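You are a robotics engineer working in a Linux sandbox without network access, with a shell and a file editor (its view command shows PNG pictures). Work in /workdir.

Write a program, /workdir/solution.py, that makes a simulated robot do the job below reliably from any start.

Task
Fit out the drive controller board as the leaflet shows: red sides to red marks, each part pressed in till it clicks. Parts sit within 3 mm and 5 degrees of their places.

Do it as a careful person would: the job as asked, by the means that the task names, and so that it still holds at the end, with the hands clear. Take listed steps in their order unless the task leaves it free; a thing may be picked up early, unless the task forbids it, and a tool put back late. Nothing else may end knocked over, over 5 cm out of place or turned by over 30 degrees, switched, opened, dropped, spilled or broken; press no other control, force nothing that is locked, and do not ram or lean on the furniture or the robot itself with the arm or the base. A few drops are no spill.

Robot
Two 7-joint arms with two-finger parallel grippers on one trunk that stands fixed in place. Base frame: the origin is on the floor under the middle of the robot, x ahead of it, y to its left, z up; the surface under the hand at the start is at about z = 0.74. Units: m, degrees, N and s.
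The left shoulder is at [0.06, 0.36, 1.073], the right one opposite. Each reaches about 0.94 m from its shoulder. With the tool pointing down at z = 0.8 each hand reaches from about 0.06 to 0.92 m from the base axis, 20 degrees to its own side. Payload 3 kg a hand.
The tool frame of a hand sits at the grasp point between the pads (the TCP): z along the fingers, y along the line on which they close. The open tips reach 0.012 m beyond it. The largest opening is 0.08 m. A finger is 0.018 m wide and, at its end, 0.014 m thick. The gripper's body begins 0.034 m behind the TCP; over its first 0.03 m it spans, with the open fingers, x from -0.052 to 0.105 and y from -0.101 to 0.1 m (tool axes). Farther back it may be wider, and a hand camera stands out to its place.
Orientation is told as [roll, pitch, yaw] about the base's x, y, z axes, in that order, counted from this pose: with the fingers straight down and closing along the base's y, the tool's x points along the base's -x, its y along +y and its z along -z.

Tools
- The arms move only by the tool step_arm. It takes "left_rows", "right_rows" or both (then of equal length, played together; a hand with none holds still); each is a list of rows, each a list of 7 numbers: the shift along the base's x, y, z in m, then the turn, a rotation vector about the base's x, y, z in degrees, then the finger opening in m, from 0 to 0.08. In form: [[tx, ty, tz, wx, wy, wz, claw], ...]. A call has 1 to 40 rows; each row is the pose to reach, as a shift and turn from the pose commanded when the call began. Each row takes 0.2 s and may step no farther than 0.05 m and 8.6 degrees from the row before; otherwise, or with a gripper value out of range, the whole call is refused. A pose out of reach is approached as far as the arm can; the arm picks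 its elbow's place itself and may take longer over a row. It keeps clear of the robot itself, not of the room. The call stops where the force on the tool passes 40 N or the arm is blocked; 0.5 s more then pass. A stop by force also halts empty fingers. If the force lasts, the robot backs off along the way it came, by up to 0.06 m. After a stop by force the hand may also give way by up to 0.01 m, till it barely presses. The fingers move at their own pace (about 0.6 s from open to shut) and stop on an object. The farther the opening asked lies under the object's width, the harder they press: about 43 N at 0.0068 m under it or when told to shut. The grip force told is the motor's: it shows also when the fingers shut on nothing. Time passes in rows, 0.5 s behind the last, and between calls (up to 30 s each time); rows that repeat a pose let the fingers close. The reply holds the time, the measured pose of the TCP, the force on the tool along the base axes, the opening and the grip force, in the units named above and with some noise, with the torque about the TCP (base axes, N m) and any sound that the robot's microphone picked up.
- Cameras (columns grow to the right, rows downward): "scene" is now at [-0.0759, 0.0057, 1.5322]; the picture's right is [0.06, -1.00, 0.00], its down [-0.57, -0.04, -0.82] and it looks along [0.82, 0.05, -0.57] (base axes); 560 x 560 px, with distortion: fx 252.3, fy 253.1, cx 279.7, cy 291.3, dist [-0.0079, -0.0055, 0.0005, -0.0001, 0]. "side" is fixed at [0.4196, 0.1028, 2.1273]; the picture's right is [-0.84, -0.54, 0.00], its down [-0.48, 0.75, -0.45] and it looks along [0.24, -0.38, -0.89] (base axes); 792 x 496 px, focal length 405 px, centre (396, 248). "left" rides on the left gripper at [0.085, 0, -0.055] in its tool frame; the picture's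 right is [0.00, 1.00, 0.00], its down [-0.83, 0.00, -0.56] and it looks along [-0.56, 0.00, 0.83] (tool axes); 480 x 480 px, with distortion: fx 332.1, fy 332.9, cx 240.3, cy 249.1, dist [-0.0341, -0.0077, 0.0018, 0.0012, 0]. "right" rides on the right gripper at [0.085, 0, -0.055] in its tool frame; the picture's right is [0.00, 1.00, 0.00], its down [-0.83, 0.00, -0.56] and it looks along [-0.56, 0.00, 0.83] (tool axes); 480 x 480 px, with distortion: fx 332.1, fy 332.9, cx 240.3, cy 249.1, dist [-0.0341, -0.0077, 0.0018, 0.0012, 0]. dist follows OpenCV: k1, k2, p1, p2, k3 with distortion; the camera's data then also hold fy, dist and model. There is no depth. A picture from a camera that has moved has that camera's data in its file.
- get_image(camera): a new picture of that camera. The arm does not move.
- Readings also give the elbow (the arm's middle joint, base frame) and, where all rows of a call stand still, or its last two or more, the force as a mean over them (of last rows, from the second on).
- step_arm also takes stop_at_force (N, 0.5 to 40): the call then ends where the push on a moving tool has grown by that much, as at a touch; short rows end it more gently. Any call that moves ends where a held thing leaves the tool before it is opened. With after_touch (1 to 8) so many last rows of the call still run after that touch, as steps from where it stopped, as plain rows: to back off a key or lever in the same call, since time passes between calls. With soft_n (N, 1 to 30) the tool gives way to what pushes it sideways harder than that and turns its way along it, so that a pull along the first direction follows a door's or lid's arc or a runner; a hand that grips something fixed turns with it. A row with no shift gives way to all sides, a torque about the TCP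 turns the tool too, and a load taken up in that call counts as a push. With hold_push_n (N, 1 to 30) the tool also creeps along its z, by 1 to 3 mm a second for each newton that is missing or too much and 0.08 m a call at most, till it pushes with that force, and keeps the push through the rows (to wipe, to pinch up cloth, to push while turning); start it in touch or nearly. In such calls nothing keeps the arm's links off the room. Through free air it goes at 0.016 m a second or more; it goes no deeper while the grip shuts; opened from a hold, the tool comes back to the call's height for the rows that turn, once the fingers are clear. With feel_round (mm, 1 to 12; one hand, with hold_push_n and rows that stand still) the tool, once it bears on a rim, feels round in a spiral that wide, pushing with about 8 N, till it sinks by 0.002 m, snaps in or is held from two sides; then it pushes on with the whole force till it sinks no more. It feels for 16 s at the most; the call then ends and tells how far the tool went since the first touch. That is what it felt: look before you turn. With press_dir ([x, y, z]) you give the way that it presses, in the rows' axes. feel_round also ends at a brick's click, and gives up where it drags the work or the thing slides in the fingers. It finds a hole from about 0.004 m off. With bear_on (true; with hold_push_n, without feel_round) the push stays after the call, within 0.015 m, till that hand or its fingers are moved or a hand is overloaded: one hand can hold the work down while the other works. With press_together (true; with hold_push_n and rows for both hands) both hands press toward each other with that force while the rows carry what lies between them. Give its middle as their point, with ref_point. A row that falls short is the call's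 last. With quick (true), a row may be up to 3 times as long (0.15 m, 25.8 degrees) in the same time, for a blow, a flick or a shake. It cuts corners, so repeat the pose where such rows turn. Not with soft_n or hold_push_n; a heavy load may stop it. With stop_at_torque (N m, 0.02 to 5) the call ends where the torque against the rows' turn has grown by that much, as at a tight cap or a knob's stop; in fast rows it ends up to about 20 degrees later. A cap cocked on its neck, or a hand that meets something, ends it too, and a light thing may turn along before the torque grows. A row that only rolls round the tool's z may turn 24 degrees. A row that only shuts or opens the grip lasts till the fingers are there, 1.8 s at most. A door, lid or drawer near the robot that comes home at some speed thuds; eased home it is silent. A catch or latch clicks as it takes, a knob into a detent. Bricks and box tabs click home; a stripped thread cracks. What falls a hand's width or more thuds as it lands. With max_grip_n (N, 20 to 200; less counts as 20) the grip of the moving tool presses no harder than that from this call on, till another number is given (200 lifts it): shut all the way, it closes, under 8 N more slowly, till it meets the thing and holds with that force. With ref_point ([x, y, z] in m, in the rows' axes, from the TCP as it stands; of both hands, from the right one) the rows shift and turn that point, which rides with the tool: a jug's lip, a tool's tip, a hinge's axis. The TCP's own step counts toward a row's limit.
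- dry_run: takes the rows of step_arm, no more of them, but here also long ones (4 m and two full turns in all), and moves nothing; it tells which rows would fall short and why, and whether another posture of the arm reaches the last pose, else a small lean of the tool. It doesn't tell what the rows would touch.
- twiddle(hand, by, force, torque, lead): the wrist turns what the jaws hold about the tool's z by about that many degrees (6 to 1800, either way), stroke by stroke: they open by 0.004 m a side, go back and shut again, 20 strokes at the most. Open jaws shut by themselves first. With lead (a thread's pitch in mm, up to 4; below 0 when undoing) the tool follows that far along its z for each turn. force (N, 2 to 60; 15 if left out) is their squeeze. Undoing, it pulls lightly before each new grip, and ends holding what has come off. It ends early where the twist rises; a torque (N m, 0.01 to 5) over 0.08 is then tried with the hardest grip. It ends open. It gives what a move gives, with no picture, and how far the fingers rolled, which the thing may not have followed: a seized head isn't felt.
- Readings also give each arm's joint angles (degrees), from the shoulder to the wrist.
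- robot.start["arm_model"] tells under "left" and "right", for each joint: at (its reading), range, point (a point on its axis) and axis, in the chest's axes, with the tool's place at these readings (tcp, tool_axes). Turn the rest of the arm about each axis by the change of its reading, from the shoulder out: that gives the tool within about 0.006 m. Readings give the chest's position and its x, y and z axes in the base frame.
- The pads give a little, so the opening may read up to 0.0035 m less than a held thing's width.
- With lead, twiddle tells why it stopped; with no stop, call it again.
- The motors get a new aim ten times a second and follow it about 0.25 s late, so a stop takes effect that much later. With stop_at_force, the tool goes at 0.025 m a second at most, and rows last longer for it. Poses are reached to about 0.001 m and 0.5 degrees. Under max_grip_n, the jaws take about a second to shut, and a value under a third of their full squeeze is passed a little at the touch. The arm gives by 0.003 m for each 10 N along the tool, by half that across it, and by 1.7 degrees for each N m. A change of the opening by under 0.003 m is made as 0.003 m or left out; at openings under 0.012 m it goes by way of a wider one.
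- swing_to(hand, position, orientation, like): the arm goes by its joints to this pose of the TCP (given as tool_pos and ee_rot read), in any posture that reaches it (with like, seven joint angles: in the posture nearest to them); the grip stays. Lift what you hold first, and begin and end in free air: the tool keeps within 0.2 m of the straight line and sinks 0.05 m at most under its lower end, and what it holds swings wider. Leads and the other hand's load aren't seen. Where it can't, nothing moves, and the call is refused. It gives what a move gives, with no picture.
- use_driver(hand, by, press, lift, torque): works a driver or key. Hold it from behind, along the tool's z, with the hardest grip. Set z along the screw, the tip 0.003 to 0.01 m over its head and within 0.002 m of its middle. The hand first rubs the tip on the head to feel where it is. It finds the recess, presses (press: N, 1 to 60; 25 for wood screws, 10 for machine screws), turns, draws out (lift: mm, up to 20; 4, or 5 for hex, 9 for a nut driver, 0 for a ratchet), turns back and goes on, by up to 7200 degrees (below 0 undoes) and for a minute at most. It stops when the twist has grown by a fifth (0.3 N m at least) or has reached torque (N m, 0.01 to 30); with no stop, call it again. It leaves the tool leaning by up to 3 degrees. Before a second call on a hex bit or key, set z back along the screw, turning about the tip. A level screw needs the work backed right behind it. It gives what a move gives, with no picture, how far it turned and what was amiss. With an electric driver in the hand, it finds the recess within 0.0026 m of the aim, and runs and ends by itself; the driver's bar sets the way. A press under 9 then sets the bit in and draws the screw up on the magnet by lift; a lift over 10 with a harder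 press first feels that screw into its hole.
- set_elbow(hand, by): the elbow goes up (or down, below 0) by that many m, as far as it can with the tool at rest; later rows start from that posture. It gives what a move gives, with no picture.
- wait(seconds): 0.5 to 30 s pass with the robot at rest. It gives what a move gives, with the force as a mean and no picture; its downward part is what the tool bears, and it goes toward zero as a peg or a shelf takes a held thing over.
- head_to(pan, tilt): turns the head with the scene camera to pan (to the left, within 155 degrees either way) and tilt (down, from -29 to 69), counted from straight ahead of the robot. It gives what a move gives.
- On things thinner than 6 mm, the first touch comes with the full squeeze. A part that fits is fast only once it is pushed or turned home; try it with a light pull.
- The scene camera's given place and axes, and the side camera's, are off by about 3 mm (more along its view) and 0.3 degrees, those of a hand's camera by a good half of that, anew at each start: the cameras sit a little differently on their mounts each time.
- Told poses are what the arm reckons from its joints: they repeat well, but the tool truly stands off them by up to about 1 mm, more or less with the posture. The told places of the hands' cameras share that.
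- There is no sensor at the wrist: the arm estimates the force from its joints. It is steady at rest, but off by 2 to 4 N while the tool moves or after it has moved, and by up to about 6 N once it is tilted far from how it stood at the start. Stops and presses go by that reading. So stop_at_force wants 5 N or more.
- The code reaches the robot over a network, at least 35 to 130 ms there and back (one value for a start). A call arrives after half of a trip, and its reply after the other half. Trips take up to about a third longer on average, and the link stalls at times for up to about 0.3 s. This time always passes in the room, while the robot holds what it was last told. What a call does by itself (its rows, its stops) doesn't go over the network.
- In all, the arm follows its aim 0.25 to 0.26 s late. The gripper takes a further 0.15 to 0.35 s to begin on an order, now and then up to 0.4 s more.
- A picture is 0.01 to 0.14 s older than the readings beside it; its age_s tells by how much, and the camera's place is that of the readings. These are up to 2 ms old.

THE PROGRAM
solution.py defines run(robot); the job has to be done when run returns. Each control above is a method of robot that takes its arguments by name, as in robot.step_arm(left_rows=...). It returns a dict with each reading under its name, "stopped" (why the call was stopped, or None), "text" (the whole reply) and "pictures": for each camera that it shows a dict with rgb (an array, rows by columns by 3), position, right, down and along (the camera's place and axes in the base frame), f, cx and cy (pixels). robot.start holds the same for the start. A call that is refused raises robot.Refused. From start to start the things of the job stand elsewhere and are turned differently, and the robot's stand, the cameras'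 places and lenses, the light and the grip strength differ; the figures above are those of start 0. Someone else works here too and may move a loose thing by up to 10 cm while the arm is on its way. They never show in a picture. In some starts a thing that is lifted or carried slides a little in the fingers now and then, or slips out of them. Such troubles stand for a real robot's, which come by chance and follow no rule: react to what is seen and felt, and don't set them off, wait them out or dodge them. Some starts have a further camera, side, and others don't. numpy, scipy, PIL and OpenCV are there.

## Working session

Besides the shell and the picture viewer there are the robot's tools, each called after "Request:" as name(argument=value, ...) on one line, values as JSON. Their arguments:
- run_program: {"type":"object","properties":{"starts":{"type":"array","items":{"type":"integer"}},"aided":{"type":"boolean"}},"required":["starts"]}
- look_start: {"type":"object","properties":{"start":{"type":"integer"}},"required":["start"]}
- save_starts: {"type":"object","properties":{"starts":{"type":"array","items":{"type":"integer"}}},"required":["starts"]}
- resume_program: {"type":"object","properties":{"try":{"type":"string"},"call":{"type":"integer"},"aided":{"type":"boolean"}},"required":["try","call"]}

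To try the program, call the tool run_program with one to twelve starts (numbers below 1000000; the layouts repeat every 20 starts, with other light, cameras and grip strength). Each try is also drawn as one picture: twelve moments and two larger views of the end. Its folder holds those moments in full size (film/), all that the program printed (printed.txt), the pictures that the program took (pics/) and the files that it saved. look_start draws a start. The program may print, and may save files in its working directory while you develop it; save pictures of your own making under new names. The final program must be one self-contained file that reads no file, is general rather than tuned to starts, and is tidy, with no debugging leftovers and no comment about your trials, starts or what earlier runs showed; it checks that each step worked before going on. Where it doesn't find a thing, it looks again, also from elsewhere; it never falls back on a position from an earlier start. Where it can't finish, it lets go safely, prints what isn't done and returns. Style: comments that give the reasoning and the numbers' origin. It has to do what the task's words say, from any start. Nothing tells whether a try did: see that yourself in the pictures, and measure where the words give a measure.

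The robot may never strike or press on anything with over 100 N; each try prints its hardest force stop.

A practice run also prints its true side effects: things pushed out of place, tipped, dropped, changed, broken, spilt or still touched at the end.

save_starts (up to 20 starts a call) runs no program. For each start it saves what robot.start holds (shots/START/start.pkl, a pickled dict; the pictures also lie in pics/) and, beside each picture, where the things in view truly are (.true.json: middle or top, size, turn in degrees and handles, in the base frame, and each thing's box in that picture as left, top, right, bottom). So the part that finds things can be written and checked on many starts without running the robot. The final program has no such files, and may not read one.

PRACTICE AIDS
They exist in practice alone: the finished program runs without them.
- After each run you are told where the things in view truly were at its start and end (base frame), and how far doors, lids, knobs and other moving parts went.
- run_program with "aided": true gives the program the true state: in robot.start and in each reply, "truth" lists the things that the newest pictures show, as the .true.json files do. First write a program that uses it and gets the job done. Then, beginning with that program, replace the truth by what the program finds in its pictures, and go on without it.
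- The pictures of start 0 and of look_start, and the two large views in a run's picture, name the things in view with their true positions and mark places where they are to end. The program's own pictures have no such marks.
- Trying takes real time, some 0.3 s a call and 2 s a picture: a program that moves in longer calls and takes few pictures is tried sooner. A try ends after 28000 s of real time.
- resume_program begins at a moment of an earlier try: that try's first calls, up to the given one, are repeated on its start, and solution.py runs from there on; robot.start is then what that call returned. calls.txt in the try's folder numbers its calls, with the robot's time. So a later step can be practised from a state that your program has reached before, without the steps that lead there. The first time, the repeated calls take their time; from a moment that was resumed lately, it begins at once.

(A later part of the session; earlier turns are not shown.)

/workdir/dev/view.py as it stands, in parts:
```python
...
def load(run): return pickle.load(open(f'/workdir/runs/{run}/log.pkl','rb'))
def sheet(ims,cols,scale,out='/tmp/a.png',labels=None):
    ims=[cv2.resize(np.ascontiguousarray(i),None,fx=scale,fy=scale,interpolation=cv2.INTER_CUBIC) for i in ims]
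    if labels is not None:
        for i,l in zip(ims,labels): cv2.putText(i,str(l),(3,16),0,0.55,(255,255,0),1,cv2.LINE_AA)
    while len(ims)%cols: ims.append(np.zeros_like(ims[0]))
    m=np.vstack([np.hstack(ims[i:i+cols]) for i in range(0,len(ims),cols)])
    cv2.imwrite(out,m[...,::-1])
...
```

View /workdir/start0/pics/000_scene.png

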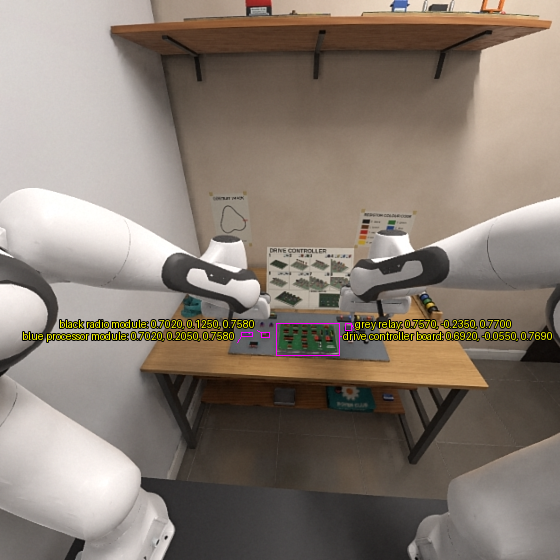

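```bash
cd /workdir; cat > /tmp/v.py <<'E'
import sys; sys.path.insert(0,'/workdir/dev')
from view import *
L=load('004_start16')
for i,p in enumerate(L): print(i,p['hand'],np.round(np.array(p['tool_pos'])*1e3),p['ee_rot'],p['finger_gap'])
sheet([np.rot90(L[i]['rgb'],2) for i in (0,12,15,30,49,56)],3,1.2,labels=(0,12,15,30,49,56))
E
python /tmp/v.py; cat shots/0/pics/*left.true.json | head -60; cat start0/pics/000_left.json
```

```text
0 right [718. -79. 910.] [0.3, 25.6, 0.0] 0.08
1 right [710. -64. 895.] [0.1, 25.9, 0.0] 0.08
2 right [686. -55. 825.] [0.2, 30.0, 0.2] 0.08
3 right [ 686. -130.  824.] [-0.3, 30.2, 0.0] 0.08
4 right [706. -90. 824.] [-0.2, 30.0, 0.0] 0.08
5 right [706. -90. 824.] [-0.2, 30.0, 0.0] 0.08
6 right [706. -92. 824.] [-0.2, 29.9, 0.0] 0.08
7 right [670.  20. 826.] [0.1, 0.3, -0.3] 0.08
8 right [669. -55. 827.] [0.1, -0.2, 0.2] 0.08
9 right [ 669. -130.  827.] [0.1, -0.2, 0.2] 0.08
10 right [739.  20. 826.] [-0.1, 0.2, -0.2] 0.08
11 right [739. -55. 827.] [-0.1, 0.1, -0.2] 0.08
12 right [ 739. -130.  827.] [0.0, 0.0, 0.2] 0.08
13 right [673. -74. 880.] [-0.1, -0.1, 45.0] 0.08
14 right [692. -82. 881.] [0.1, 0.2, 89.9] 0.08
15 right [700.  26. 830.] [-0.1, -0.2, 90.3] 0.08
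16 right [700. -49. 831.] [0.2, -0.2, 89.8] 0.08
17 right [ 700. -124.  831.] [0.0, 0.4, 90.0] 0.08
18 right [673. -36. 880.] [0.0, -0.2, -45.1] 0.08
19 right [691. -27. 880.] [-0.1, -0.1, -89.8] 0.08
20 right [700.  14. 831.] [0.0, 0.0, -89.8] 0.08
21 right [700. -62. 830.] [0.0, 0.0, -90.4] 0.08
22 right [ 700. -136.  831.] [0.2, -0.1, -89.8] 0.08
23 right [664. -55. 880.] [-0.3, 0.1, -0.4] 0.08
24 right [ 723. -265.  809.] [0.1, 30.2, 0.4] 0.08
25 right [ 702. -265.  808.] [0.2, -0.2, 0.0] 0.08
26 right [ 692. -251.  809.] [0.1, 0.2, 69.9] 0.08
27 right [ 692. -279.  808.] [0.1, 0.0, -69.9] 0.08
28 right [ 771. -269.  825.] [-3.4, 24.1, -15.6] 0.08
29 right [ 772. -264.  829.] [0.0, 0.1, 0.2] 0.08
30 right [ 762. -251.  828.] [-0.1, 0.0, 69.7] 0.08
31 right [ 762. -280.  829.] [0.1, -0.5, -70.0] 0.08
32 right [ 808. -257.  824.] [-4.8, 14.4, -37.1] 0.08
33 right [ 838. -236.  819.] [0.0, -0.1, -0.3] 0.08
34 right [ 830. -221.  818.] [-0.2, 0.1, 70.0] 0.08
35 right [ 828. -249.  818.] [0.3, 0.0, -69.9] 0.08
36 right [ 835. -267.  818.] [-3.5, 7.6, -52.2] 0.08
37 right [ 839. -315.  818.] [-0.1, -0.3, 0.1] 0.08
38 right [ 829. -301.  818.] [-0.2, 0.3, 70.0] 0.08
39 right [ 828. -329.  819.] [0.1, -0.1, -69.9] 0.08
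40 left [678. 165. 804.] [-0.2, 29.8, -0.1] 0.08
41 left [657. 165. 808.] [0.1, 0.0, 0.2] 0.08
42 left [647. 179. 808.] [-0.4, 0.1, 69.8] 0.08
43 left [646. 151. 808.] [0.3, 0.0, -69.9] 0.08
44 left [732. 164. 805.] [-1.1, 28.4, -4.2] 0.08
45 left [717. 166. 808.] [0.0, 0.1, 0.0] 0.08
46 left [707. 179. 808.] [-0.1, 0.0, 69.9] 0.08
47 left [707. 150. 809.] [0.3, -0.1, -69.9] 0.08
48 left [764. 161. 812.] [-4.4, 18.9, -26.8] 0.08
49 left [777. 165. 818.] [-0.5, 0.3, 0.0] 0.08
50 left [767. 179. 818.] [0.1, -0.4, 69.7] 0.08
51 left [767. 151. 819.] [0.1, 0.5, -69.8] 0.08
52 left [798. 156. 818.] [-3.8, 9.9, -46.7] 0.08
53 left [841. 165. 818.] [-0.4, 0.2, -0.1] 0.08
54 left [832. 179. 819.] [0.1, -0.2, 69.9] 0.08
55 left [831. 151. 818.] [0.2, 0.2, -69.9] 0.08
56 left [692. -27. 880.] [-0.4, 0.0, -89.8] 0.08
57 left [673. -36. 880.] [0.0, -0.2, -45.1] 0.08
58 left [664. -55. 880.] [0.2, 0.0, -0.1] 0.08
59 left [673. -75. 880.] [0.2, 0.1, 45.2] 0.08
60 left [692. -83. 880.] [-0.2, -0.1, 89.9] 0.08
61 left [707. -69. 887.] [7.0, 13.9, 53.2] 0.08
{"time_s": 0.0, "things": [{"name": "drive controller board", "centre": [0.692, -0.055, 0.769], "size": [0.25, 0.166, 0.037], "yaw": -90.0, "tilt": 0, "foot_top_z": [0.751, 0.788], "box": [-18, 242, 163, 349]}, {"name": "purple driver module", "centre": [0.762, 0.23, 0.761], "size": [0.02, 0.015, 0.019], "yaw": -90.0, "tilt": 0, "foot_top_z": [0.751, 0.77], "box": [273, 332, 290, 350]}, {"name": "green terminal block", "centre": [0.826, 0.23, 0.762], "size": [0.021, 0.012, 0.02], "yaw": -90.0, "tilt": 2, "foot_top_z": [0.752, 0.772], "box": [270, 369, 287, 381]}, {"name": "purple driver module", "centre": [0.762, 0.188, 0.761], "size": [0.02, 0.015, 0.019], "yaw": -90.0, "tilt": 0, "foot_top_z": [0.751, 0.77], "box": [242, 332, 258,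 350]}, {"name": "green terminal block", "centre": [0.826, 0.188, 0.762], "size": [0.021, 0.012, 0.02], "yaw": -90.0, "tilt": 2, "foot_top_z": [0.752, 0.772], "box": [241, 369, 257, 381]}, {"name": "purple driver module", "centre": [0.762, 0.146, 0.761], "size": [0.02, 0.015, 0.019], "yaw": -90.0, "tilt": 0, "foot_top_z": [0.751, 0.77], "box": [210, 332, 226, 349]}, {"name": "green terminal block", "centre": [0.826, 0.146, 0.762], "size": [0.021, 0.012, 0.02], "yaw": -90.0, "tilt": 2, "foot_top_z": [0.752, 0.772], "box": [211, 369, 227, 381]}, {"name": "purple driver module", "centre": [0.762, 0.104, 0.761], "size": [0.02, 0.015, 0.019], "yaw": -90.0, "tilt": 0, "foot_top_z": [0.751, 0.77], "box": [179, 332, 195, 349]}, {"name": "green terminal block", "centre": [0.826, 0.104, 0.762], "size": [0.021, 0.012, 0.02], "yaw": -90.0, "tilt": 2, "foot_top_z": [0.752, 0.772], "box": [182, 368, 198, 381]}, {"name": "orange terminal block", "centre": [0.826, -0.34, 0.762], "size": [0.016, 0.012, 0.02], "yaw": -90.0, "tilt": 2, "foot_top_z": [0.752, 0.772]}, {"name": "red fuse", "centre": [0.824, -0.215, 0.763], "size": [0.005, 0.019, 0.019], "yaw": -90.0, "tilt": 0, "foot_top_z": [0.753, 0.773]}, {"name": "blue fuse", "centre": [0.824, -0.253, 0.763], "size": [0.005, 0.019, 0.019], "yaw": -90.0, "tilt": 0, "foot_top_z": [0.753, 0.773]}, {"name": "yellow fuse", "centre": [0.824, -0.291, 0.763], "size": [0.005, 0.019, 0.019], "yaw": -90.0, "tilt": 0, "foot_top_z": [0.753, 0.773]}, {"name": "blue processor module", "centre": [0.702, 0.205, 0.758], "size": [0.046, 0.018, 0.014], "yaw": -90.0, "tilt": 0, "foot_top_z": [0.751, 0.765], "box": [247, 299, 285, 315]}, {"name": "black radio module", "centre": [0.702, 0.125, 0.758], "size": [0.034, 0.022, 0.013], "yaw": -90.0, "tilt": 0, "foot_top_z":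 [0.751, 0.764], "box": [185, 297, 214, 316]}, {"name": "grey relay", "centre": [0.757, -0.235, 0.77], "size": [0.023, 0.016, 0.034], "yaw": -90.0, "tilt": 0, "foot_top_z": [0.753, 0.787]}]}{"position": [0.414, 0.1761, 1.0562], "right": [0.0009, 1.0, -0.0007], "down": [0.8274, -0.0003, 0.5617], "along": [0.5617, -0.0011, -0.8273], "f": 332.1, "cx": 240.3, "cy": 249.1, "fy": 332.9, "dist": [-0.0341, -0.0077, 0.0018, 0.0012, 0], "model": "radial", "age_s": 0.051}
```

View /tmp/a.png

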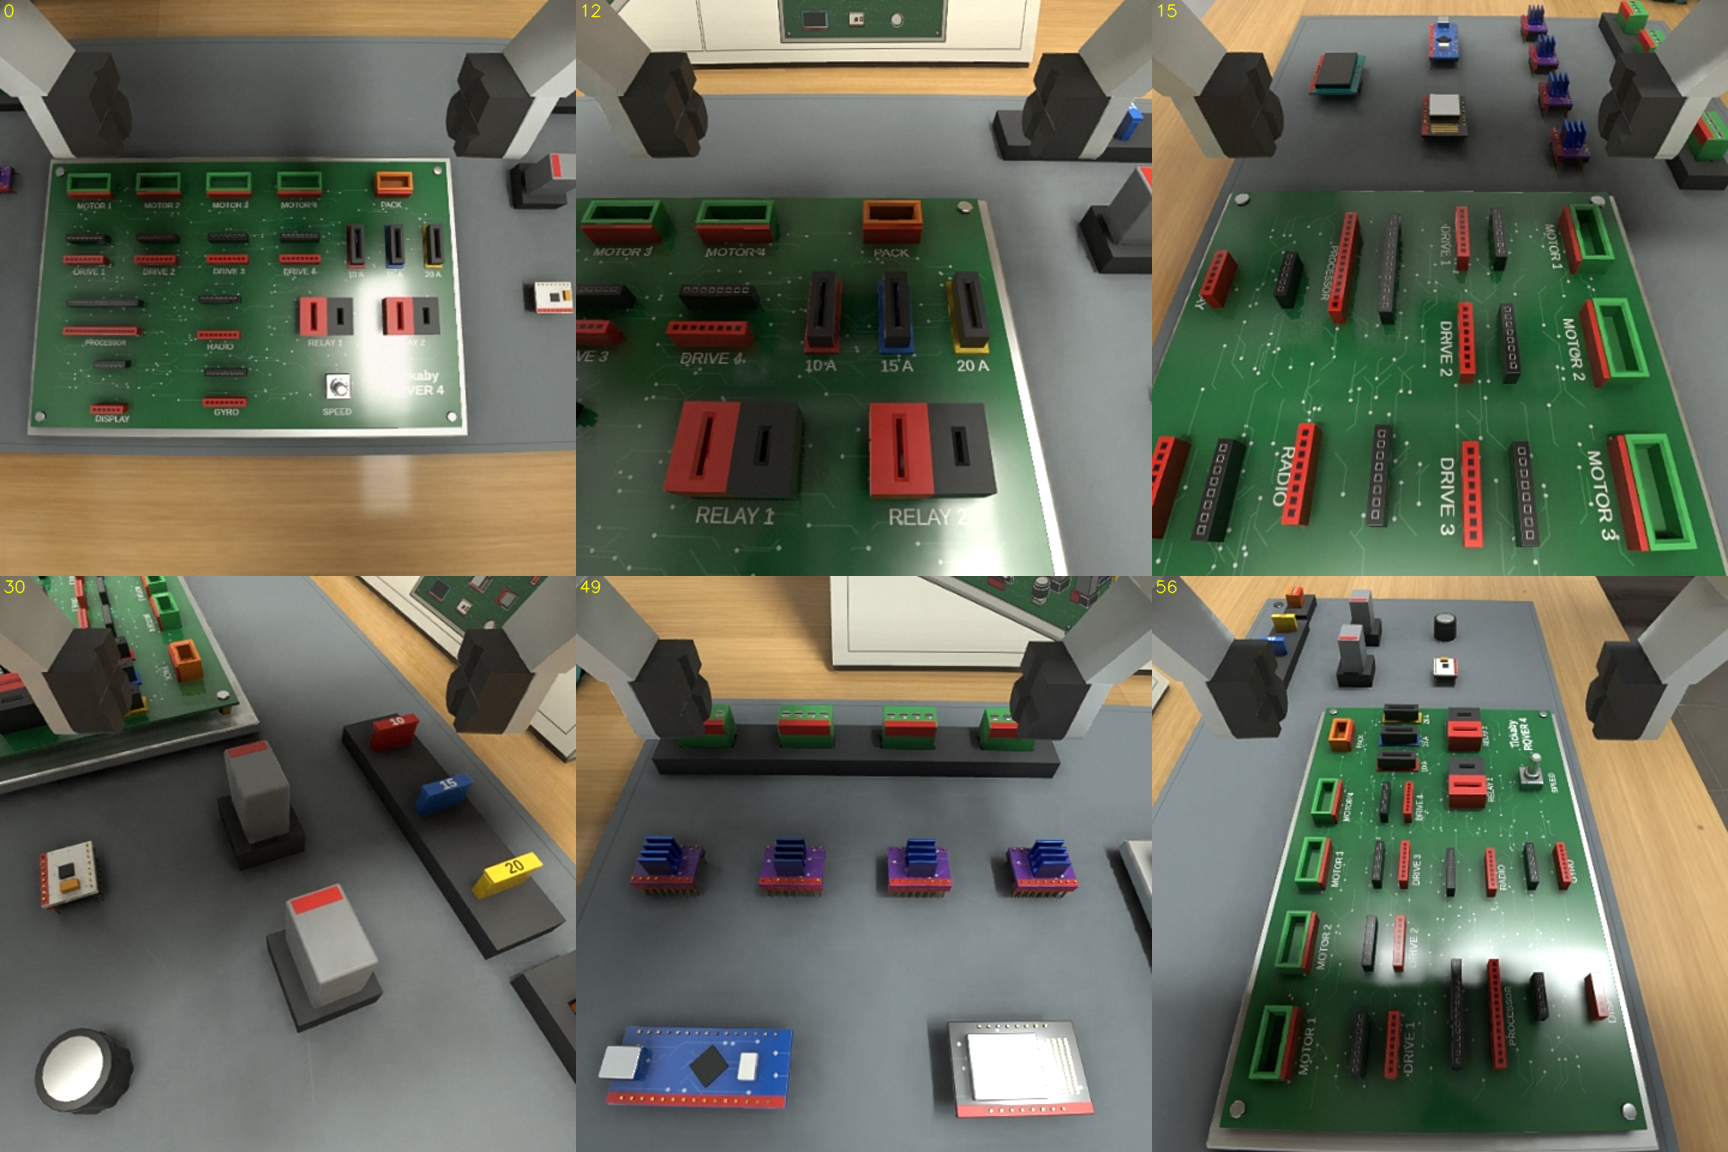

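```bash
cd /workdir; python - <<'E'
import re
for l in open('runs/005_start16/printed.txt'):
    l=l.rstrip()
    if l.startswith('====='): print('\n'+l)
    m=re.match(r'\s+foot (\S+) t \S+ cmd \[(.*?)\] pos \[(.*?)\] \[(.*?)\] F \[(.*?)\] gap (\S+) \S+ ?(.*)',l)
    if m:
        c=[float(x) for x in m[2].split()]; p=[float(x) for x in m[3].split()]; F=[float(x) for x in m[5].split(',')]
        print('%s:%.0f(%.1f,%.1f)%s'%(m[1],F[2],p[0]-c[0],p[1]-c[1],'*' if 'snap' in m[7] else ''),end=' ')
    if l.startswith(('shut','lift')): print(l[:4],l[l.index('gap'):],end=' | ')
E
grep -E "^(at| fine|over)" runs/005_start16/printed.txt | cut -c1-130 | head -50; python -c "
import pickle
print({k:round(float(v),2) for k,v in pickle.load(open('dev/board16.pkl','rb'))[0].items()})
print({k:round(float(v),2) for k,v in pickle.load(open('dev/parts16.pkl','rb'))[0].items()})"
```

```text
===== green
shut gap 20.3 38.9 | lift gap 20.3 39.2 | 0.0:1(0.2,-0.4) -0.6:1(0.4,-0.1) -0.6:2(0.3,-0.1) -1.7:2(0.8,-0.3) -1.8:4(0.8,-0.3) -4.3:2(1.0,-0.3) -6.1:1(0.9,-0.2) -6.2:2(0.9,-0.2) -6.3:4(0.9,-0.2) -6.4:6(0.9,-0.3) -6.4:6(0.9,-0.3) -6.5:8(0.9,-0.1) -6.6:10(1.0,-0.4) -6.6:11(1.1,-0.3) -6.4:13(1.0,-0.8) -6.4:15(1.0,-0.9) -6.4:16(1.1,-0.9) -6.5:17(1.0,-0.9) -6.5:19(1.1,-0.9) -6.6:20(1.1,-0.9) -6.7:22(1.1,-0.9) -7.7:23(1.2,-0.4)* -7.8:24(1.3,-0.5) -7.9:26(1.4,-0.5) 
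===== driver
shut gap 19.5 39.1 | lift gap 19.5 39.1 | 0.9:1(-0.6,0.1) 0.3:3(-0.6,-0.3) 0.3:4(-0.6,-0.3) -0.2:5(-0.6,-0.4) -0.3:6(-0.5,-0.1) -0.4:7(-0.5,-0.1) -0.5:9(-0.5,-0.1) -0.5:11(-0.5,-0.1) -0.5:12(-0.4,-0.1) -0.5:15(-0.4,-0.1) -0.5:16(-0.3,-0.1) -0.5:18(-0.3,-0.1) -0.6:20(-0.2,-0.1) -0.7:21(-0.2,-0.0) -1.0:23(0.0,0.1) -1.5:24(0.1,0.2) -1.7:24(0.1,0.3) -2.3:26(0.3,0.4) -4.1:24(0.4,0.8) -4.1:25(0.5,0.8) -4.1:27(0.6,0.8) -6.4:27(0.8,0.6) -6.4:28(0.9,0.6) -6.4:30(0.9,0.5) 
===== proc
shut gap 0.0 26.6 | lift gap 0.0 26.9 | 0.5:-0(-0.1,0.2) -0.6:0(0.1,0.2) -1.5:-0(0.1,0.1) -2.6:1(0.1,0.3) -3.4:1(-0.1,0.2) -4.5:1(0.0,0.3) -5.4:1(-0.1,0.4) -6.5:1(0.0,0.2) -6.6:3(0.0,0.2) -6.7:5(0.0,0.2) -6.7:7(0.0,0.2) -6.7:9(0.0,0.2) -6.7:11(0.0,0.2) -6.8:13(0.0,0.2) -6.8:15(0.1,0.2) -6.8:17(0.1,0.2) -6.9:19(0.1,0.2) -6.9:20(0.1,0.2) -6.9:22(0.2,0.1) -6.9:23(0.2,0.1) -6.9:25(0.2,0.1) -7.0:27(0.2,0.1) -7.0:29(0.2,0.1) -7.0:31(0.3,0.1) 
===== radio
shut gap 32.8 38.7 | lift gap 32.8 38.7 | 0.4:1(-0.1,0.5) -0.2:2(0.0,0.1) -0.5:3(0.0,0.1) -1.1:5(-0.1,-0.0) -1.3:6(-0.1,-0.0) -1.6:7(-0.1,-0.0) -1.9:9(0.0,-0.1) -2.3:11(0.2,-0.4) -2.3:11(0.2,-0.4) -2.8:12(0.1,-0.2) -2.9:13(0.1,-0.2) -3.3:15(0.1,-0.2) -3.3:16(0.1,-0.2) -3.8:17(0.1,-0.5) -4.2:18(0.1,-0.5) -4.2:19(0.1,-0.5) -4.3:20(0.2,-0.6) -6.9:17(0.2,-0.3)* -6.9:20(0.3,-0.3) -7.0:22(0.3,-0.3) -7.0:22(0.3,-0.3) -7.0:24(0.4,-0.4) -7.1:25(0.4,-0.4) -7.1:27(0.5,-0.4) 
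===== disp
shut gap 39.0 38.6 | lift gap 39.0 38.6 | -0.1:3(-0.2,0.4) -0.1:4(-0.3,0.4) -0.8:5(-0.3,0.3) -0.9:6(-0.3,0.3) -1.6:8(-0.5,0.3) -1.9:10(-0.5,0.2) -2.1:12(-0.5,0.2) -2.1:12(-0.4,0.1) -2.3:14(-0.1,0.3) -2.5:16(-0.1,0.1) -2.9:17(-0.1,-0.2) -2.9:18(-0.1,-0.2) -3.2:20(0.0,-0.2) -3.9:21(-0.2,-0.2) -3.9:22(-0.2,-0.2) -6.1:20(-0.2,-0.4)* -6.7:21(0.3,-0.5) -6.8:23(0.3,-0.5) -6.8:25(0.3,-0.5) -6.8:25(0.3,-0.5) -6.9:27(0.4,-0.5) -6.9:29(0.4,-0.5) -6.9:31(0.5,-0.6) -7.0:33(0.5,-0.6) 
===== fuse
shut gap 4.3 38.2 | lift gap 4.3 38.7 | -0.4:0(-0.2,0.6) -0.7:2(-0.1,0.7) -0.7:5(-0.1,0.7) -0.7:7(0.0,0.7) -0.7:8(0.2,0.8) -0.7:8(0.2,0.8) -0.3:10(0.5,1.0) -0.3:12(0.5,1.0) -0.3:15(0.6,1.0) -0.3:16(0.6,1.0) -0.3:18(0.7,1.0) -0.3:20(0.7,1.0) -0.3:22(0.8,1.1) -0.4:24(0.9,1.1) -0.5:26(1.3,1.2) -0.6:27(1.8,1.4) -0.6:27(1.8,1.4) -0.8:28(1.7,1.3) -0.8:30(1.7,1.3) -0.8:32(1.8,1.4) -0.8:34(2.1,1.6) -0.8:35(2.2,1.6) 
===== relay
shut gap 22.2 39.2 | lift gap 22.2 38.6 | -0.2:1(0.4,0.5) -0.7:2(0.6,-0.1) -1.0:2(0.2,-0.1) -1.1:6(0.3,-0.1) -1.2:7(0.4,-0.1) -2.6:4(1.0,0.1) -2.6:7(0.9,0.1) -2.9:8(0.9,0.1) -3.3:10(0.8,-0.0) -3.4:10(0.8,-0.0) -3.9:12(1.0,0.1) -4.2:14(1.0,0.1) -4.3:15(1.0,0.2) -5.0:16(0.9,0.2) -5.4:18(1.0,0.2) -5.6:19(1.1,0.1) -5.6:20(1.1,0.1) -6.8:20(1.3,0.3) -8.4:19(1.3,0.2)* -8.6:20(1.3,0.2) -9.2:21(1.6,0.3) -9.3:23(1.6,0.3) -9.3:24(1.6,0.3) -9.3:26(1.7,0.3) 
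===== knob
shut gap 19.1 38.8 | lift gap 19.1 39.4 | 0.3:2(-0.2,0.1) -0.6:2(-0.1,0.3) -1.6:3(0.0,0.2) -2.0:4(0.3,0.3) -4.4:2(0.6,0.5) -4.6:3(0.6,0.5) -6.1:2(0.7,0.4) -6.9:2(0.6,0.4) -7.8:2(0.6,0.5) -9.0:2(0.6,0.4) -10.0:2(0.6,0.3) -10.9:2(0.7,0.6) -11.0:4(0.8,0.7) -11.1:6(0.7,0.7) -11.1:8(1.1,0.9) -11.2:10(1.2,0.9) -11.2:12(1.2,0.9) -11.3:14(1.2,0.9) -11.4:16(1.2,0.9) -12.2:16(0.8,0.3)* -12.3:18(0.8,0.3) -12.3:20(0.8,0.3) -12.3:20(0.8,0.3) -12.3:23(0.9,0.3) at t 5.1 cmd [826.2  229.44 775.  ] pos [825.9 230.  774.9] [0.0, -0.1, -0.1] F [-0.9, -0.6, 0.3] gap 31.2 0.1 
 fine t 6.1 cmd [826.5  228.88 775.1 ] pos [826.8 228.7 774.8] [0.0, -0.1, 0.0] F [-1.4, 0.3, 0.1] gap 31.2 0.0 
 fine t 7.1 cmd [825.9  229.62 775.3 ] pos [825.8 229.9 775.3] [0.0, -0.1, -0.1] F [-0.1, -0.8, -2.0] gap 31.2 0.1 
 fine t 8.1 cmd [826.3  229.16 775.  ] pos [825.9 229.  775.1] [0.1, 0.4, 0.0] F [0.3, -0.2, 1.4] gap 31.2 0.0 
over t 14.9 cmd [751.72  34.71 802.5 ] pos [751.3  34.6 802.8] [0.0, 0.0, 0.0] F [-0.3, 0.7, 0.6] gap 20.3 39.3 
 fine t 15.9 cmd [752.14  34.82 802.2 ] pos [752.4  34.6 802.8] [0.0, 0.0, 0.0] F [0.1, 1.3, -0.1] gap 20.3 39.2 
 fine t 16.9 cmd [751.46  34.93 801.9 ] pos [751.1  34.6 801.9] [0.0, 0.0, 0.0] F [-0.1, -0.7, 0.5] gap 20.3 39.0 
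 fine t 17.9 cmd [752.08  35.04 802.5 ] pos [752.5  34.8 802.9] [0.0, 0.0, 0.0] F [0.4, 0.3, -0.5] gap 20.3 38.8 
at t 55.4 cmd [761.87 229.47 769.8 ] pos [761.7 229.6 770.4] [-0.1, 0.1, 0.1] F [1.5, -0.2, -0.6] gap 30.4 0.0 
 fine t 56.4 cmd [762.04 229.34 769.2 ] pos [761.9 229.7 769.4] [-0.1, 0.1, 0.1] F [-0.1, 0.0, 0.3] gap 30.4 0.2 
 fine t 57.3 cmd [762.01 229.11 769.6 ] pos [761.9 229.7 769.4] [-0.1, 0.1, 0.1] F [-0.2, -0.1, 0.3] gap 30.4 0.0 
 fine t 58.3 cmd [761.98 228.88 770.  ] pos [761.5 229.6 770.3] [0.3, -0.4, -0.4] F [1.1, -0.4, -0.7] gap 30.4 0.1 
over t 64.9 cmd [713.72  34.71 798.  ] pos [713.5  34.7 798.4] [0.0, 0.1, 0.2] F [-0.5, -0.1, 0.7] gap 19.5 39.0 
 fine t 65.9 cmd [713.94  34.72 797.6 ] pos [713.6  35.1 797.3] [0.0, 0.1, 0.2] F [0.2, -0.5, -0.1] gap 19.5 39.5 
 fine t 66.8 cmd [714.06  34.33 798.3 ] pos [713.4  35.2 798.2] [0.0, 0.1, -0.3] F [0.2, -1.3, -0.3] gap 19.5 38.8 
 fine t 67.8 cmd [714.38  33.84 798.1 ] pos [714.2  34.  798.4] [-0.1, -0.4, 0.2] F [0.9, 0.2, -1.4] gap 19.5 38.8 
at t 107.0 cmd [701.78 204.57 769.8 ] pos [701. 205. 770.] [-0.1, 0.2, 89.8] F [0.0, 0.4, -0.8] gap 28.5 0.0 
 fine t 108.0 cmd [702.56 204.14 769.6 ] pos [702.3 204.2 770.2] [0.2, -0.2, 90.2] F [-1.4, -0.5, -1.0] gap 28.5 0.1 
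 fine t 108.9 cmd [702.04 204.51 769.2 ] pos [702.5 204.6 769. ] [0.2, -0.2, 90.2] F [-1.1, -0.6, -0.7] gap 28.5 0.1 
 fine t 109.9 cmd [701.32 204.48 770.  ] pos [701.4 205.  770.4] [-0.4, 0.3, 89.7] F [0.3, -0.3, -0.8] gap 28.5 0.0 
over t 116.3 cmd [675.72  22.71 798.  ] pos [675.3  23.  798.1] [-0.1, 0.1, 90.0] F [-1.0, 0.2, 0.0] gap 0.0 26.4 
 fine t 117.2 cmd [676.14  22.42 797.9 ] pos [676.3  23.1 798. ] [-0.1, 0.1, 90.0] F [-0.4, 0.2, -0.2] gap 0.0 26.5 
 fine t 118.2 cmd [675.56  22.03 797.9 ] pos [675.1  21.9 797.8] [0.4, 0.0, 90.0] F [0.3, 0.0, -0.8] gap 0.0 26.5 
 fine t 119.2 cmd [676.18  22.84 798.1 ] pos [676.4  22.9 798. ] [-0.2, -0.4, 90.0] F [-1.4, -0.6, -1.4] gap 0.0 26.9 
at t 158.3 cmd [701.65 124.53 767.  ] pos [701.2 125.1 767. ] [0.1, 0.0, 0.0] F [0.3, -0.4, 0.6] gap 44.1 0.0 
 fine t 159.3 cmd [702.1  123.96 767.  ] pos [702.1 124.3 767.3] [0.1, 0.0, 0.0] F [-1.3, 0.9, 1.1] gap 44.1 0.1 
 fine t 160.3 cmd [701.65 124.19 766.7 ] pos [701.1 124.6 767.5] [-0.4, 0.0, 0.0] F [0.7, -0.4, -0.1] gap 44.1 0.0 
 fine t 161.3 cmd [702.2  124.12 766.2 ] pos [702.2 124.4 766.2] [0.1, 0.0, 0.0] F [-0.2, 0.1, 1.1] gap 44.1 0.0 
over t 167.7 cmd [675.72 -41.29 795.2 ] pos [675.1 -40.9 795.6] [-0.1, 0.0, 0.0] F [0.1, -1.2, 1.3] gap 32.8 38.9 
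 fine t 168.7 cmd [676.34 -41.68 794.8 ] pos [675.7 -41.8 794.9] [-0.1, 0.0, 0.0] F [-0.5, -0.8, 0.8] gap 32.8 39.1 
 fine t 169.7 cmd [676.36 -41.17 795.1 ] pos [676.  -40.4 795. ] [-0.1, 0.0, 0.0] F [-0.8, -0.7, 0.1] gap 32.8 38.6 
 fine t 170.7 cmd [676.08 -42.06 795.3 ] pos [675.6 -41.7 794.8] [0.4, -0.1, 0.0] F [-0.1, -0.3, 0.2] gap 32.8 38.6 
at t 208.4 cmd [641.67 164.67 767.  ] pos [640.9 164.5 767.5] [-0.1, 0.0, 0.0] F [-0.2, -0.6, 0.9] gap 49.5 0.1 
 fine t 209.3 cmd [642.44 164.84 766.5 ] pos [642.2 164.5 766.4] [-0.1, 0.0, 0.0] F [-1.2, -0.7, 1.2] gap 49.5 0.0 
 fine t 210.3 cmd [641.91 165.01 767.1 ] pos [642.1 164.9 767.6] [-0.1, 0.0, 0.0] F [-0.4, -0.7, -1.1] gap 49.5 0.1 
 fine t 211.3 cmd [641.48 164.78 766.5 ] pos [640.8 165.2 766.4] [0.4, -0.1, 0.0] F [-0.6, -0.3, 0.5] gap 49.5 0.1 
over t 217.5 cmd [638.72  16.71 795.2 ] pos [638.2  17.2 795.7] [0.1, 0.1, 0.1] F [1.1, 0.2, 0.3] gap 39.0 38.4 
 fine t 218.4 cmd [639.24  16.22 794.7 ] pos [639.2  17.1 794.6] [0.1, 0.1, 0.1] F [-0.3, -0.1, 1.3] gap 39.0 38.9 
 fine t 219.4 cmd [638.76  15.83 795.3 ] pos [639.   16.3 796. ] [-0.3, -0.2, -0.3] F [0.4, -0.1, -0.6] gap 39.0 37.9 
 fine t 220.4 cmd [638.48  16.24 794.5 ] pos [637.9  16.4 794.6] [0.3, -0.3, 0.2] F [1.1, -0.5, 1.5] gap 39.0 38.7 
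at t 261.2 cmd [ 823.39 -215.14  776.  ] pos [ 823.3 -214.9  776.3] [-0.1, -0.1, -0.1] F [0.2, -0.5, -0.5] gap 15.2 0.0 
 fine t 262.2 cmd [ 823.48 -215.38  775.7 ] pos [ 823.4 -214.9  775.1] [-0.1, -0.2, -0.1] F [0.4, -0.1, -0.2] gap 15.2 0.1 
 fine t 263.2 cmd [ 823.47 -215.62  776.6 ] pos [ 823.6 -215.   776.3] [0.0, 0.3, 0.4] F [0.8, 0.1, -1.0] gap 15.2 0.0 
 fine t 264.1 cmd [ 823.26 -215.76  776.3 ] pos [ 823.5 -215.4  776. ] [0.4, 0.3, -0.1] F [1.3, 0.4, -0.7] gap 15.2 0.1 
over t 270.3 cmd [ 715.72 -117.29  802.7 ] pos [ 715.8 -117.   802.6] [-0.1, -0.1, -0.2] F [0.0, -0.5, 0.7] gap 4.3 38.9 
 fine t 271.3 cmd [ 715.64 -117.58  802.8 ] pos [ 715.7 -116.8  802.9] [0.0, 0.2, 0.2] F [-0.1, -0.9, 0.1] gap 4.3 39.7 
 fine t 272.3 cmd [ 715.66 -118.07  802.6 ] pos [ 715.7 -118.   802.7] [0.0, 0.2, 0.2] F [0.0, -0.2, -0.2] gap 4.3 39.1 
 fine t 273.2 cmd [ 715.68 -117.36  802.6 ] pos [ 715.6 -116.9  802.8] [-0.1, -0.3, -0.3] F [-0.3, -0.3, -0.4] gap 4.3 38.7 
at t 307.8 cmd [ 756.67 -234.99  783.  ] pos [ 757.1 -234.9  783.1] [0.2, 0.1, 0.2] F [-0.4, -0.5, 0.1] gap 32.4 0.0 
 fine t 308.9 cmd [ 756.24 -235.08  782.9 ] pos [ 757.  -234.7  783. ] [-0.3, 0.1, -0.3] F [-0.2, -0.3, -0.1] gap 32.4 0.0 
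{'pw': 235.6, 'pd': 151.42, 'hh': 8.23, 'hd': 4.15, 'hex': 1.93, 'wy': 60.35, 'wh': 8.53, 'ww': 25.02, 'wd': 10.81, 'wr': 1.85, 'wrh': 7.77, 'wi': 22.4, 'wid': 8.0, 'pkx': 84.08, 'pkw': 20.07, 'pki': 17.4, 'm0': -90.07, 'm1': -50.05, 'm2': -10.0, 'm3': 30.03, 'd0': -90.04, 'd1': -50.04, 'd2': -9.98, 'd3': 30.0, 'dy': 22.2, 'dr': 12.54, 'prx': -78.08, 'pry': -15.78, 'prr': 15.22, 'rax': -13.97, 'ray': -15.8, 'rar': 19.19, 'dix': -72.11, 'diy': -52.85, 'dir': 23.26, 'gyx': -9.97, 'gyy': -52.86, 'gyr': 15.22, 'f0': 62.06, 'f1': 84.07, 'f2': 106.08, 'fy': 24.24, 'fw': 7.02, 'fd': 21.92, 'fh': 8.7, 'fbw': 10.21, 'fbd': 25.25, 'fbh': 1.24, 'fsw': 3.33, 'fsd': 16.83, 'r0': 44.06, 'r1': 90.07, 'ry': -15.77, 'rw': 28.21, 'rd': 20.15, 'rh': 10.86, 'rsx': 7.04, 'rsw': 2.64, 'rsa': 13.15, 'rsb': 8.78, 'kx': 50.06, 'ky': -52.85, 'kw': 12.57, 'kh': 5.53, 'ks': 4.23, 'kt': 20.02, 'kc': 8.0, 'kch': 9.0}
{'pz': 10.11, 'pt': 1.83, 'st': 2.48, 'sph': 2.44, 'spd': 2.84, 'dw': 20.39, 'dd': 15.18, 'hsw': 8.83, 'hsd': 9.1, 'hsz': 18.84, 'pw': 44.02, 'pd': 17.84, 'ux': -19.25, 'uw': 8.78, 'ud': 7.43, 'uz': 13.6, 'bx': 12.0, 'bw': 4.05, 'bd': 5.93, 'bz': 12.39, 'rw': 33.89, 'rd': 21.78, 'sx': -4.07, 'sy': -0.09, 'sw': 17.87, 'sd': 14.78, 'sz': 13.08, 'iw': 40.08, 'id': 25.81, 'gw': 33.94, 'gd': 18.9, 'gy': -0.13, 'gz': 12.91, 'yw': 22.07, 'yd': 17.92, 'cw': 5.05, 'cz': 11.07, 'cx': -0.01, 'cy': -0.11, 'ox': 7.0, 'oy': 0.92, 'ow': 3.3, 'od': 5.89, 'oz': 12.46, 'tw': 21.03, 'td': 12.46, 'tz': 19.67, 'tr': 3.55, 'trh': 4.67, 'tow': 16.13, 'tsd': 3.56, 'tsy': 0.59, 'fw': 5.44, 'fd': 18.78, 'fz': 19.36, 'fb': 7.92, 'lw': 22.49, 'ld': 15.12, 'lz': 33.79, 'lb': 9.46, 'lsx': -8.45, 'lsw': 4.09, 'lsd': 12.77, 'kw': 18.93, 'kz': 16.04, 'kc': 14.92}
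```

```bash
cd /workdir; cat > /tmp/v.py <<'E'
import sys; sys.path.insert(0,'/workdir/dev')
from view import *
L=load('005_start16')
S=[p for p in L if p['tag'].endswith(('over','lifted'))]
S=[p for p in S if p['tag'].endswith('over')]
sheet([np.rot90(p['rgb'],2)[30:230,140:340] for p in S],4,2.2,labels=[p['tag'] for p in S])
E
python /tmp/v.py
```

```text
(no output)
```

View /tmp/a.png

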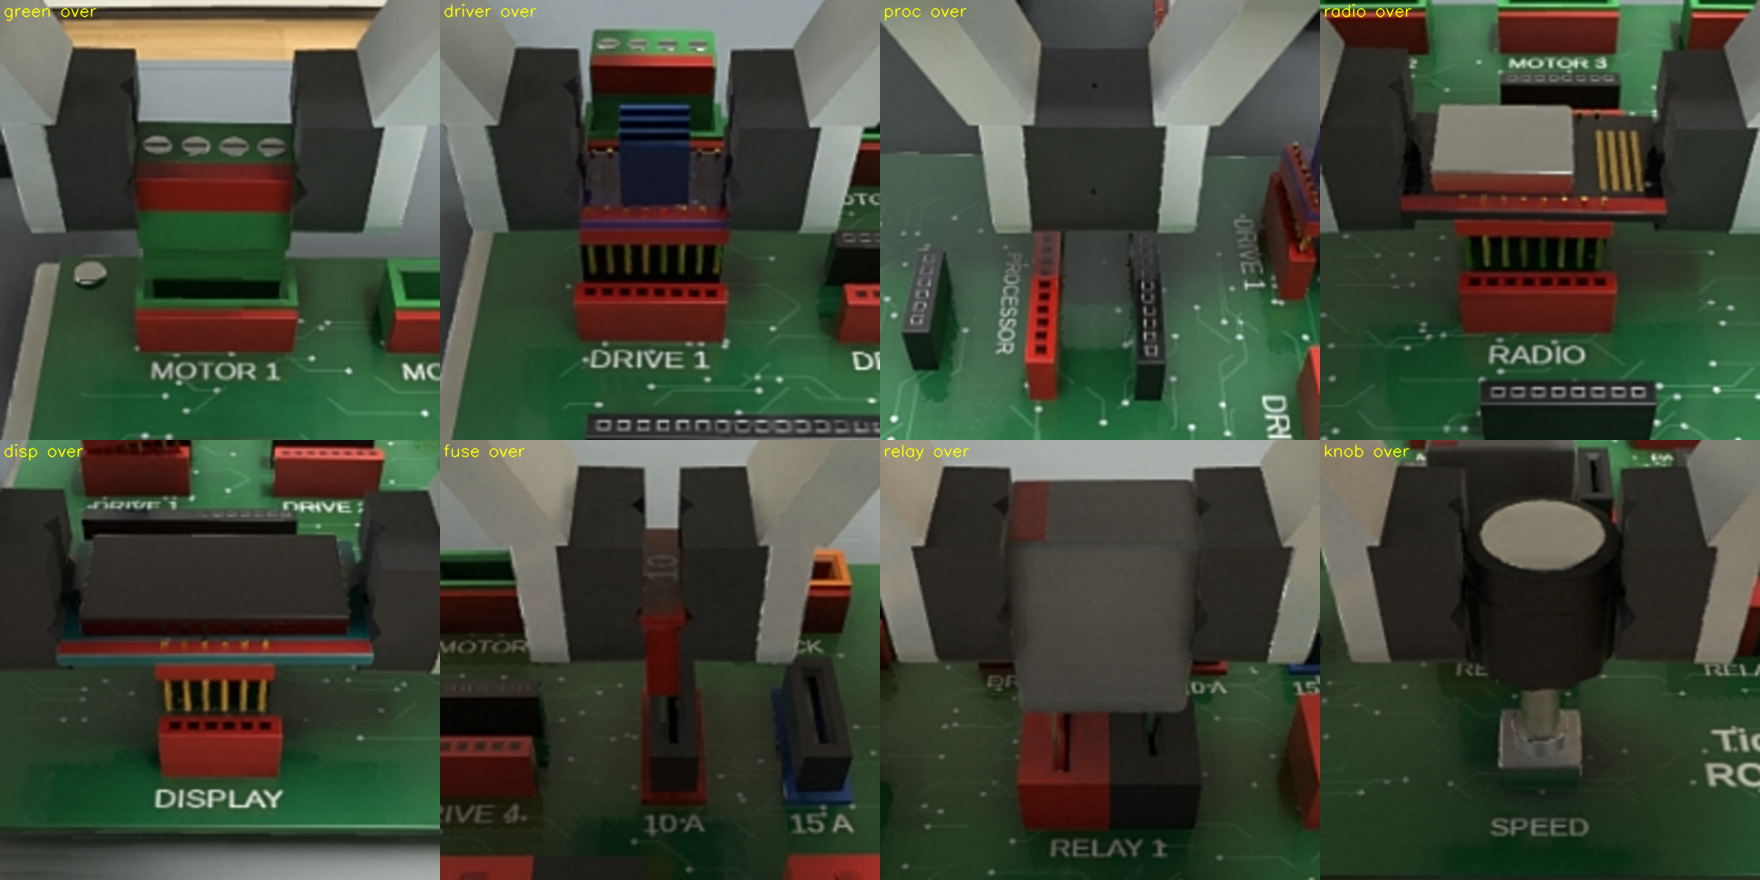

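```bash
cd /workdir; python - <<'E'
import re
k=0
for l in open('runs/005_start16/printed.txt'):
    l=l.rstrip()
    if l.startswith('====='): print('\n'+l); k=0
    m=re.match(r'\s+foot (\S+) t \S+ cmd \[(.*?)\] pos \[(.*?)\] \[(.*?)\] F \[(.*?)\] gap (\S+) \S+ ?(.*)',l)
    if m:
        k+=1
        c=[float(x) for x in m[2].split()]; p=[float(x) for x in m[3].split()]; F=[float(x) for x in m[5].split(',')]
        if k%4==0: print('dz %.1f'%(p[2]-c[2]),F,m[4],end=' | ')
    if l.startswith('relax'): print('\n',l[:150])
E
sed -n 1,12p runs/005_start16/calls.txt; python - <<'E'
import pickle
s=pickle.load(open('/workdir/shots/0/start.pkl','rb'))
print(s.keys()); print(s['arm_model']['left']); print(s['pictures'].keys(), s['pictures']['left'].keys())
E
```

```text
===== green
dz 1.3 [2.1, -0.6, 1.7] -0.1, -0.1, 0.1 | dz 0.8 [3.0, -2.3, 2.5] -0.1, -0.1, 0.0 | dz 4.5 [1.1, -2.3, 7.5] -0.1, -0.1, 0.0 | dz 8.6 [-2.5, -0.9, 14.6] -0.2, -0.1, 0.0 | dz 12.4 [-3.6, 0.1, 20.1] -0.2, -0.3, 0.1 | dz 15.1 [-6.0, 0.9, 26.1] -0.3, -0.3, 0.1 | 
 relax t 48.6 cmd [753.5  34.5 791.6] pos [753.5  34.6 791.6] [-0.3, -0.2, 0.1] F [2.5, -2.6, 2.5] gap 20.3 39.0

===== driver
dz 2.7 [-2.0, 1.1, 5.0] -0.1, -0.4, 0.2 | dz 6.4 [-5.6, 3.3, 11.0] -0.2, -0.5, 0.2 | dz 10.4 [-8.9, 3.4, 17.9] -0.3, -0.6, 0.2 | dz 13.4 [-12.6, 6.9, 24.3] -0.2, -0.6, 0.3 | dz 14.8 [-11.1, 8.1, 25.3] -0.2, -0.7, 0.3 | dz 16.5 [-10.3, 7.9, 30.4] 0.0, -0.6, 0.1 | 
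 relax t 98.5 cmd [715.3  34.3 788.6] pos [715.3  34.3 788.6] [0.1, -0.4, 0.1] F [3.7, -0.9, 0.9] gap 19.5 39.0

===== proc
dz 0.3 [1.4, -0.7, 1.0] -0.2, -0.4, 90.0 | dz 0.4 [0.8, -0.2, 0.7] -0.2, -0.4, 90.0 | dz 4.2 [-2.3, 1.8, 8.9] -0.2, -0.3, 90.0 | dz 8.1 [-5.8, 3.8, 16.7] -0.2, -0.3, 90.0 | dz 12.0 [-6.8, 4.8, 23.4] -0.4, -0.3, 90.0 | dz 15.9 [-10.5, 7.0, 31.1] -0.5, -0.2, 90.0 | 
 relax t 149.8 cmd [676.5  22.9 788. ] pos [676.   23.1 788.4] [0.1, 0.0, 90.0] F [0.4, 0.8, 2.6] gap 0.0 26.2

===== radio
dz 1.8 [0.3, 0.3, 4.9] 0.4, -0.1, 0.0 | dz 4.6 [-2.9, 2.0, 10.8] 0.4, -0.1, 0.0 | dz 7.6 [-3.6, 1.6, 14.9] 0.2, -0.3, 0.0 | dz 10.7 [-5.4, 2.7, 19.0] 0.2, -0.3, 0.0 | dz 11.9 [-5.5, 3.5, 21.8] 0.0, -0.3, 0.0 | dz 15.8 [-8.2, 5.3, 27.2] 0.0, -0.4, 0.0 | 
 relax t 201.6 cmd [676.6 -42.5 785.1] pos [676.6 -42.5 785.1] [-0.1, 0.0, 0.0] F [0.0, -0.4, 1.7] gap 32.8 38.9

===== disp
dz 2.8 [-1.2, 0.1, 5.9] 0.2, -0.3, 0.2 | dz 5.6 [-3.3, 1.2, 11.6] 0.2, -0.3, 0.2 | dz 8.8 [-5.1, 2.0, 18.4] 0.2, -0.1, 0.2 | dz 9.6 [-5.9, 2.8, 20.3] 0.2, -0.1, 0.1 | dz 12.9 [-5.6, 3.8, 25.3] 0.0, -0.2, 0.1 | dz 16.7 [-9.2, 5.9, 33.4] 0.1, -0.2, 0.1 | 
 relax t 251.0 cmd [639.   15.6 785.2] pos [639.1  15.6 785.3] [0.3, -0.1, 0.1] F [0.6, 0.2, 3.0] gap 39.0 38.9

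===== fuse
dz 2.4 [-0.4, -0.4, 6.6] -0.1, -0.3, -0.3 | dz 6.8 [-2.3, 0.2, 11.8] 0.0, -0.3, -0.3 | dz 10.8 [-3.8, -1.2, 20.2] 0.0, -0.4, -0.3 | dz 14.5 [-6.5, -2.1, 26.8] 0.1, -0.7, -0.3 | dz 18.3 [-7.8, -3.2, 31.9] 0.0, -0.9, -0.3 | 
 relax t 301.6 cmd [ 717.9 -115.8  798.9] pos [ 717.9 -115.9  799. ] [0.2, 0.0, 0.1] F [1.0, 0.5, 0.6] gap 4.3 38.7

===== relay
dz 1.9 [0.8, -1.1, 5.6] 0.3, 0.0, 0.1 | dz 4.1 [1.4, -1.9, 8.1] 0.3, -0.3, 0.1 | dz 6.8 [-1.4, -3.4, 13.8] 0.2, -0.3, 0.1 | dz 9.4 [-3.5, -4.4, 19.4] 0.2, -0.3, 0.1 | dz 10.4 [-3.6, -4.3, 20.2] 0.2, -0.3, 0.1 | dz 13.7 [-6.6, -5.5, 26.5] 0.4, -0.4, 0.1 | 
 relax t 350.5 cmd [677.1 -99.5 799.6] pos [677.2 -99.5 799.7] [0.2, -0.1, 0.1] F [1.0, -1.1, 2.1] gap 22.2 38.8

===== knob
dz 0.9 [2.5, 1.2, 3.8] 0.0, 0.2, 0.0 | dz 0.0 [1.5, -0.2, 1.9] -0.1, 0.3, 0.0 | dz 0.0 [1.7, 0.1, 2.2] -0.1, 0.3, 0.0 | dz 3.7 [1.6, -1.1, 9.7] 0.0, 0.1, 0.0 | dz 6.7 [-1.7, -2.5, 16.3] 0.0, 0.0, -0.1 | dz 10.6 [-4.6, -3.4, 22.8] 0.0, 0.0, -0.3 | 
 relax t 400.3 cmd [ 639.8 -105.6  791.7] pos [ 639.8 -105.5  791.7] [0.1, 0.2, -0.2] F [1.7, -0.1, 2.7] gap 19.1 39.1
1 1.2 s step_arm
2 3.5 s step_arm
3 5.1 s step_arm
4 6.1 s step_arm
5 7.1 s step_arm
6 8.1 s step_arm
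7 8.1 s get_image
8 9.9 s step_arm
9 10.0 s get_image
10 11.6 s step_arm
11 11.7 s get_image
12 13.7 s step_arm
dict_keys(['stopped', 'text', 'time_s', 'left_tool_pos', 'left_ee_rot', 'left_contact_force', 'left_ft_torque', 'left_finger_gap', 'left_grip_force', 'left_joint angles', 'left_elbow', 'right_tool_pos', 'right_ee_rot', 'right_contact_force', 'right_ft_torque', 'right_finger_gap', 'right_grip_force', 'right_joint angles', 'right_elbow', 'chest position', 'chest axes', 'head pan, tilt', 'pictures', 'arm_model'])
{'at': [17.23, -7.25, 5.4, 137.98, 0.91, 49.25, 21.91], 'range': [[-164.0, 164.0], [-99.0, 99.0], [-164.0, 164.0], [6.0, 174.0], [-164.0, 164.0], [-33.0, 179.0], [-209.0, 119.0]], 'point': [[0.06, 0.36, 0.0], [0.06, 0.36, 0.0], [0.0219, 0.3718, 0.3135], [0.0974, 0.3403, 0.3238], [0.4166, 0.2099, 0.1357], [0.4166, 0.2099, 0.1357], [0.4982, 0.177, 0.0287]], 'axis': [[0.0, 0.0, -1.0], [0.2961, 0.9551, 0.0], [0.1206, -0.0374, -0.992], [0.384, 0.9232, 0.0119], [-0.7024, 0.2838, 0.6528], [0.3745, 0.9272, -0.0002], [0.0001, 0.0001, 1.0]], 'slides': [False, False, False, False, False, False, False], 'tcp': [0.4982, 0.1769, -0.0713], 'tool_axes': [[-1.0, 0.0014, 0.0001], [0.0014, 1.0, -0.0001], [-0.0001, -0.0001, -1.0]]}
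dict_keys(['scene', 'right', 'left', 'side']) dict_keys(['position', 'right', 'down', 'along', 'f', 'cx', 'cy', 'fy', 'dist', 'model', 'age_s', 'rgb'])
```

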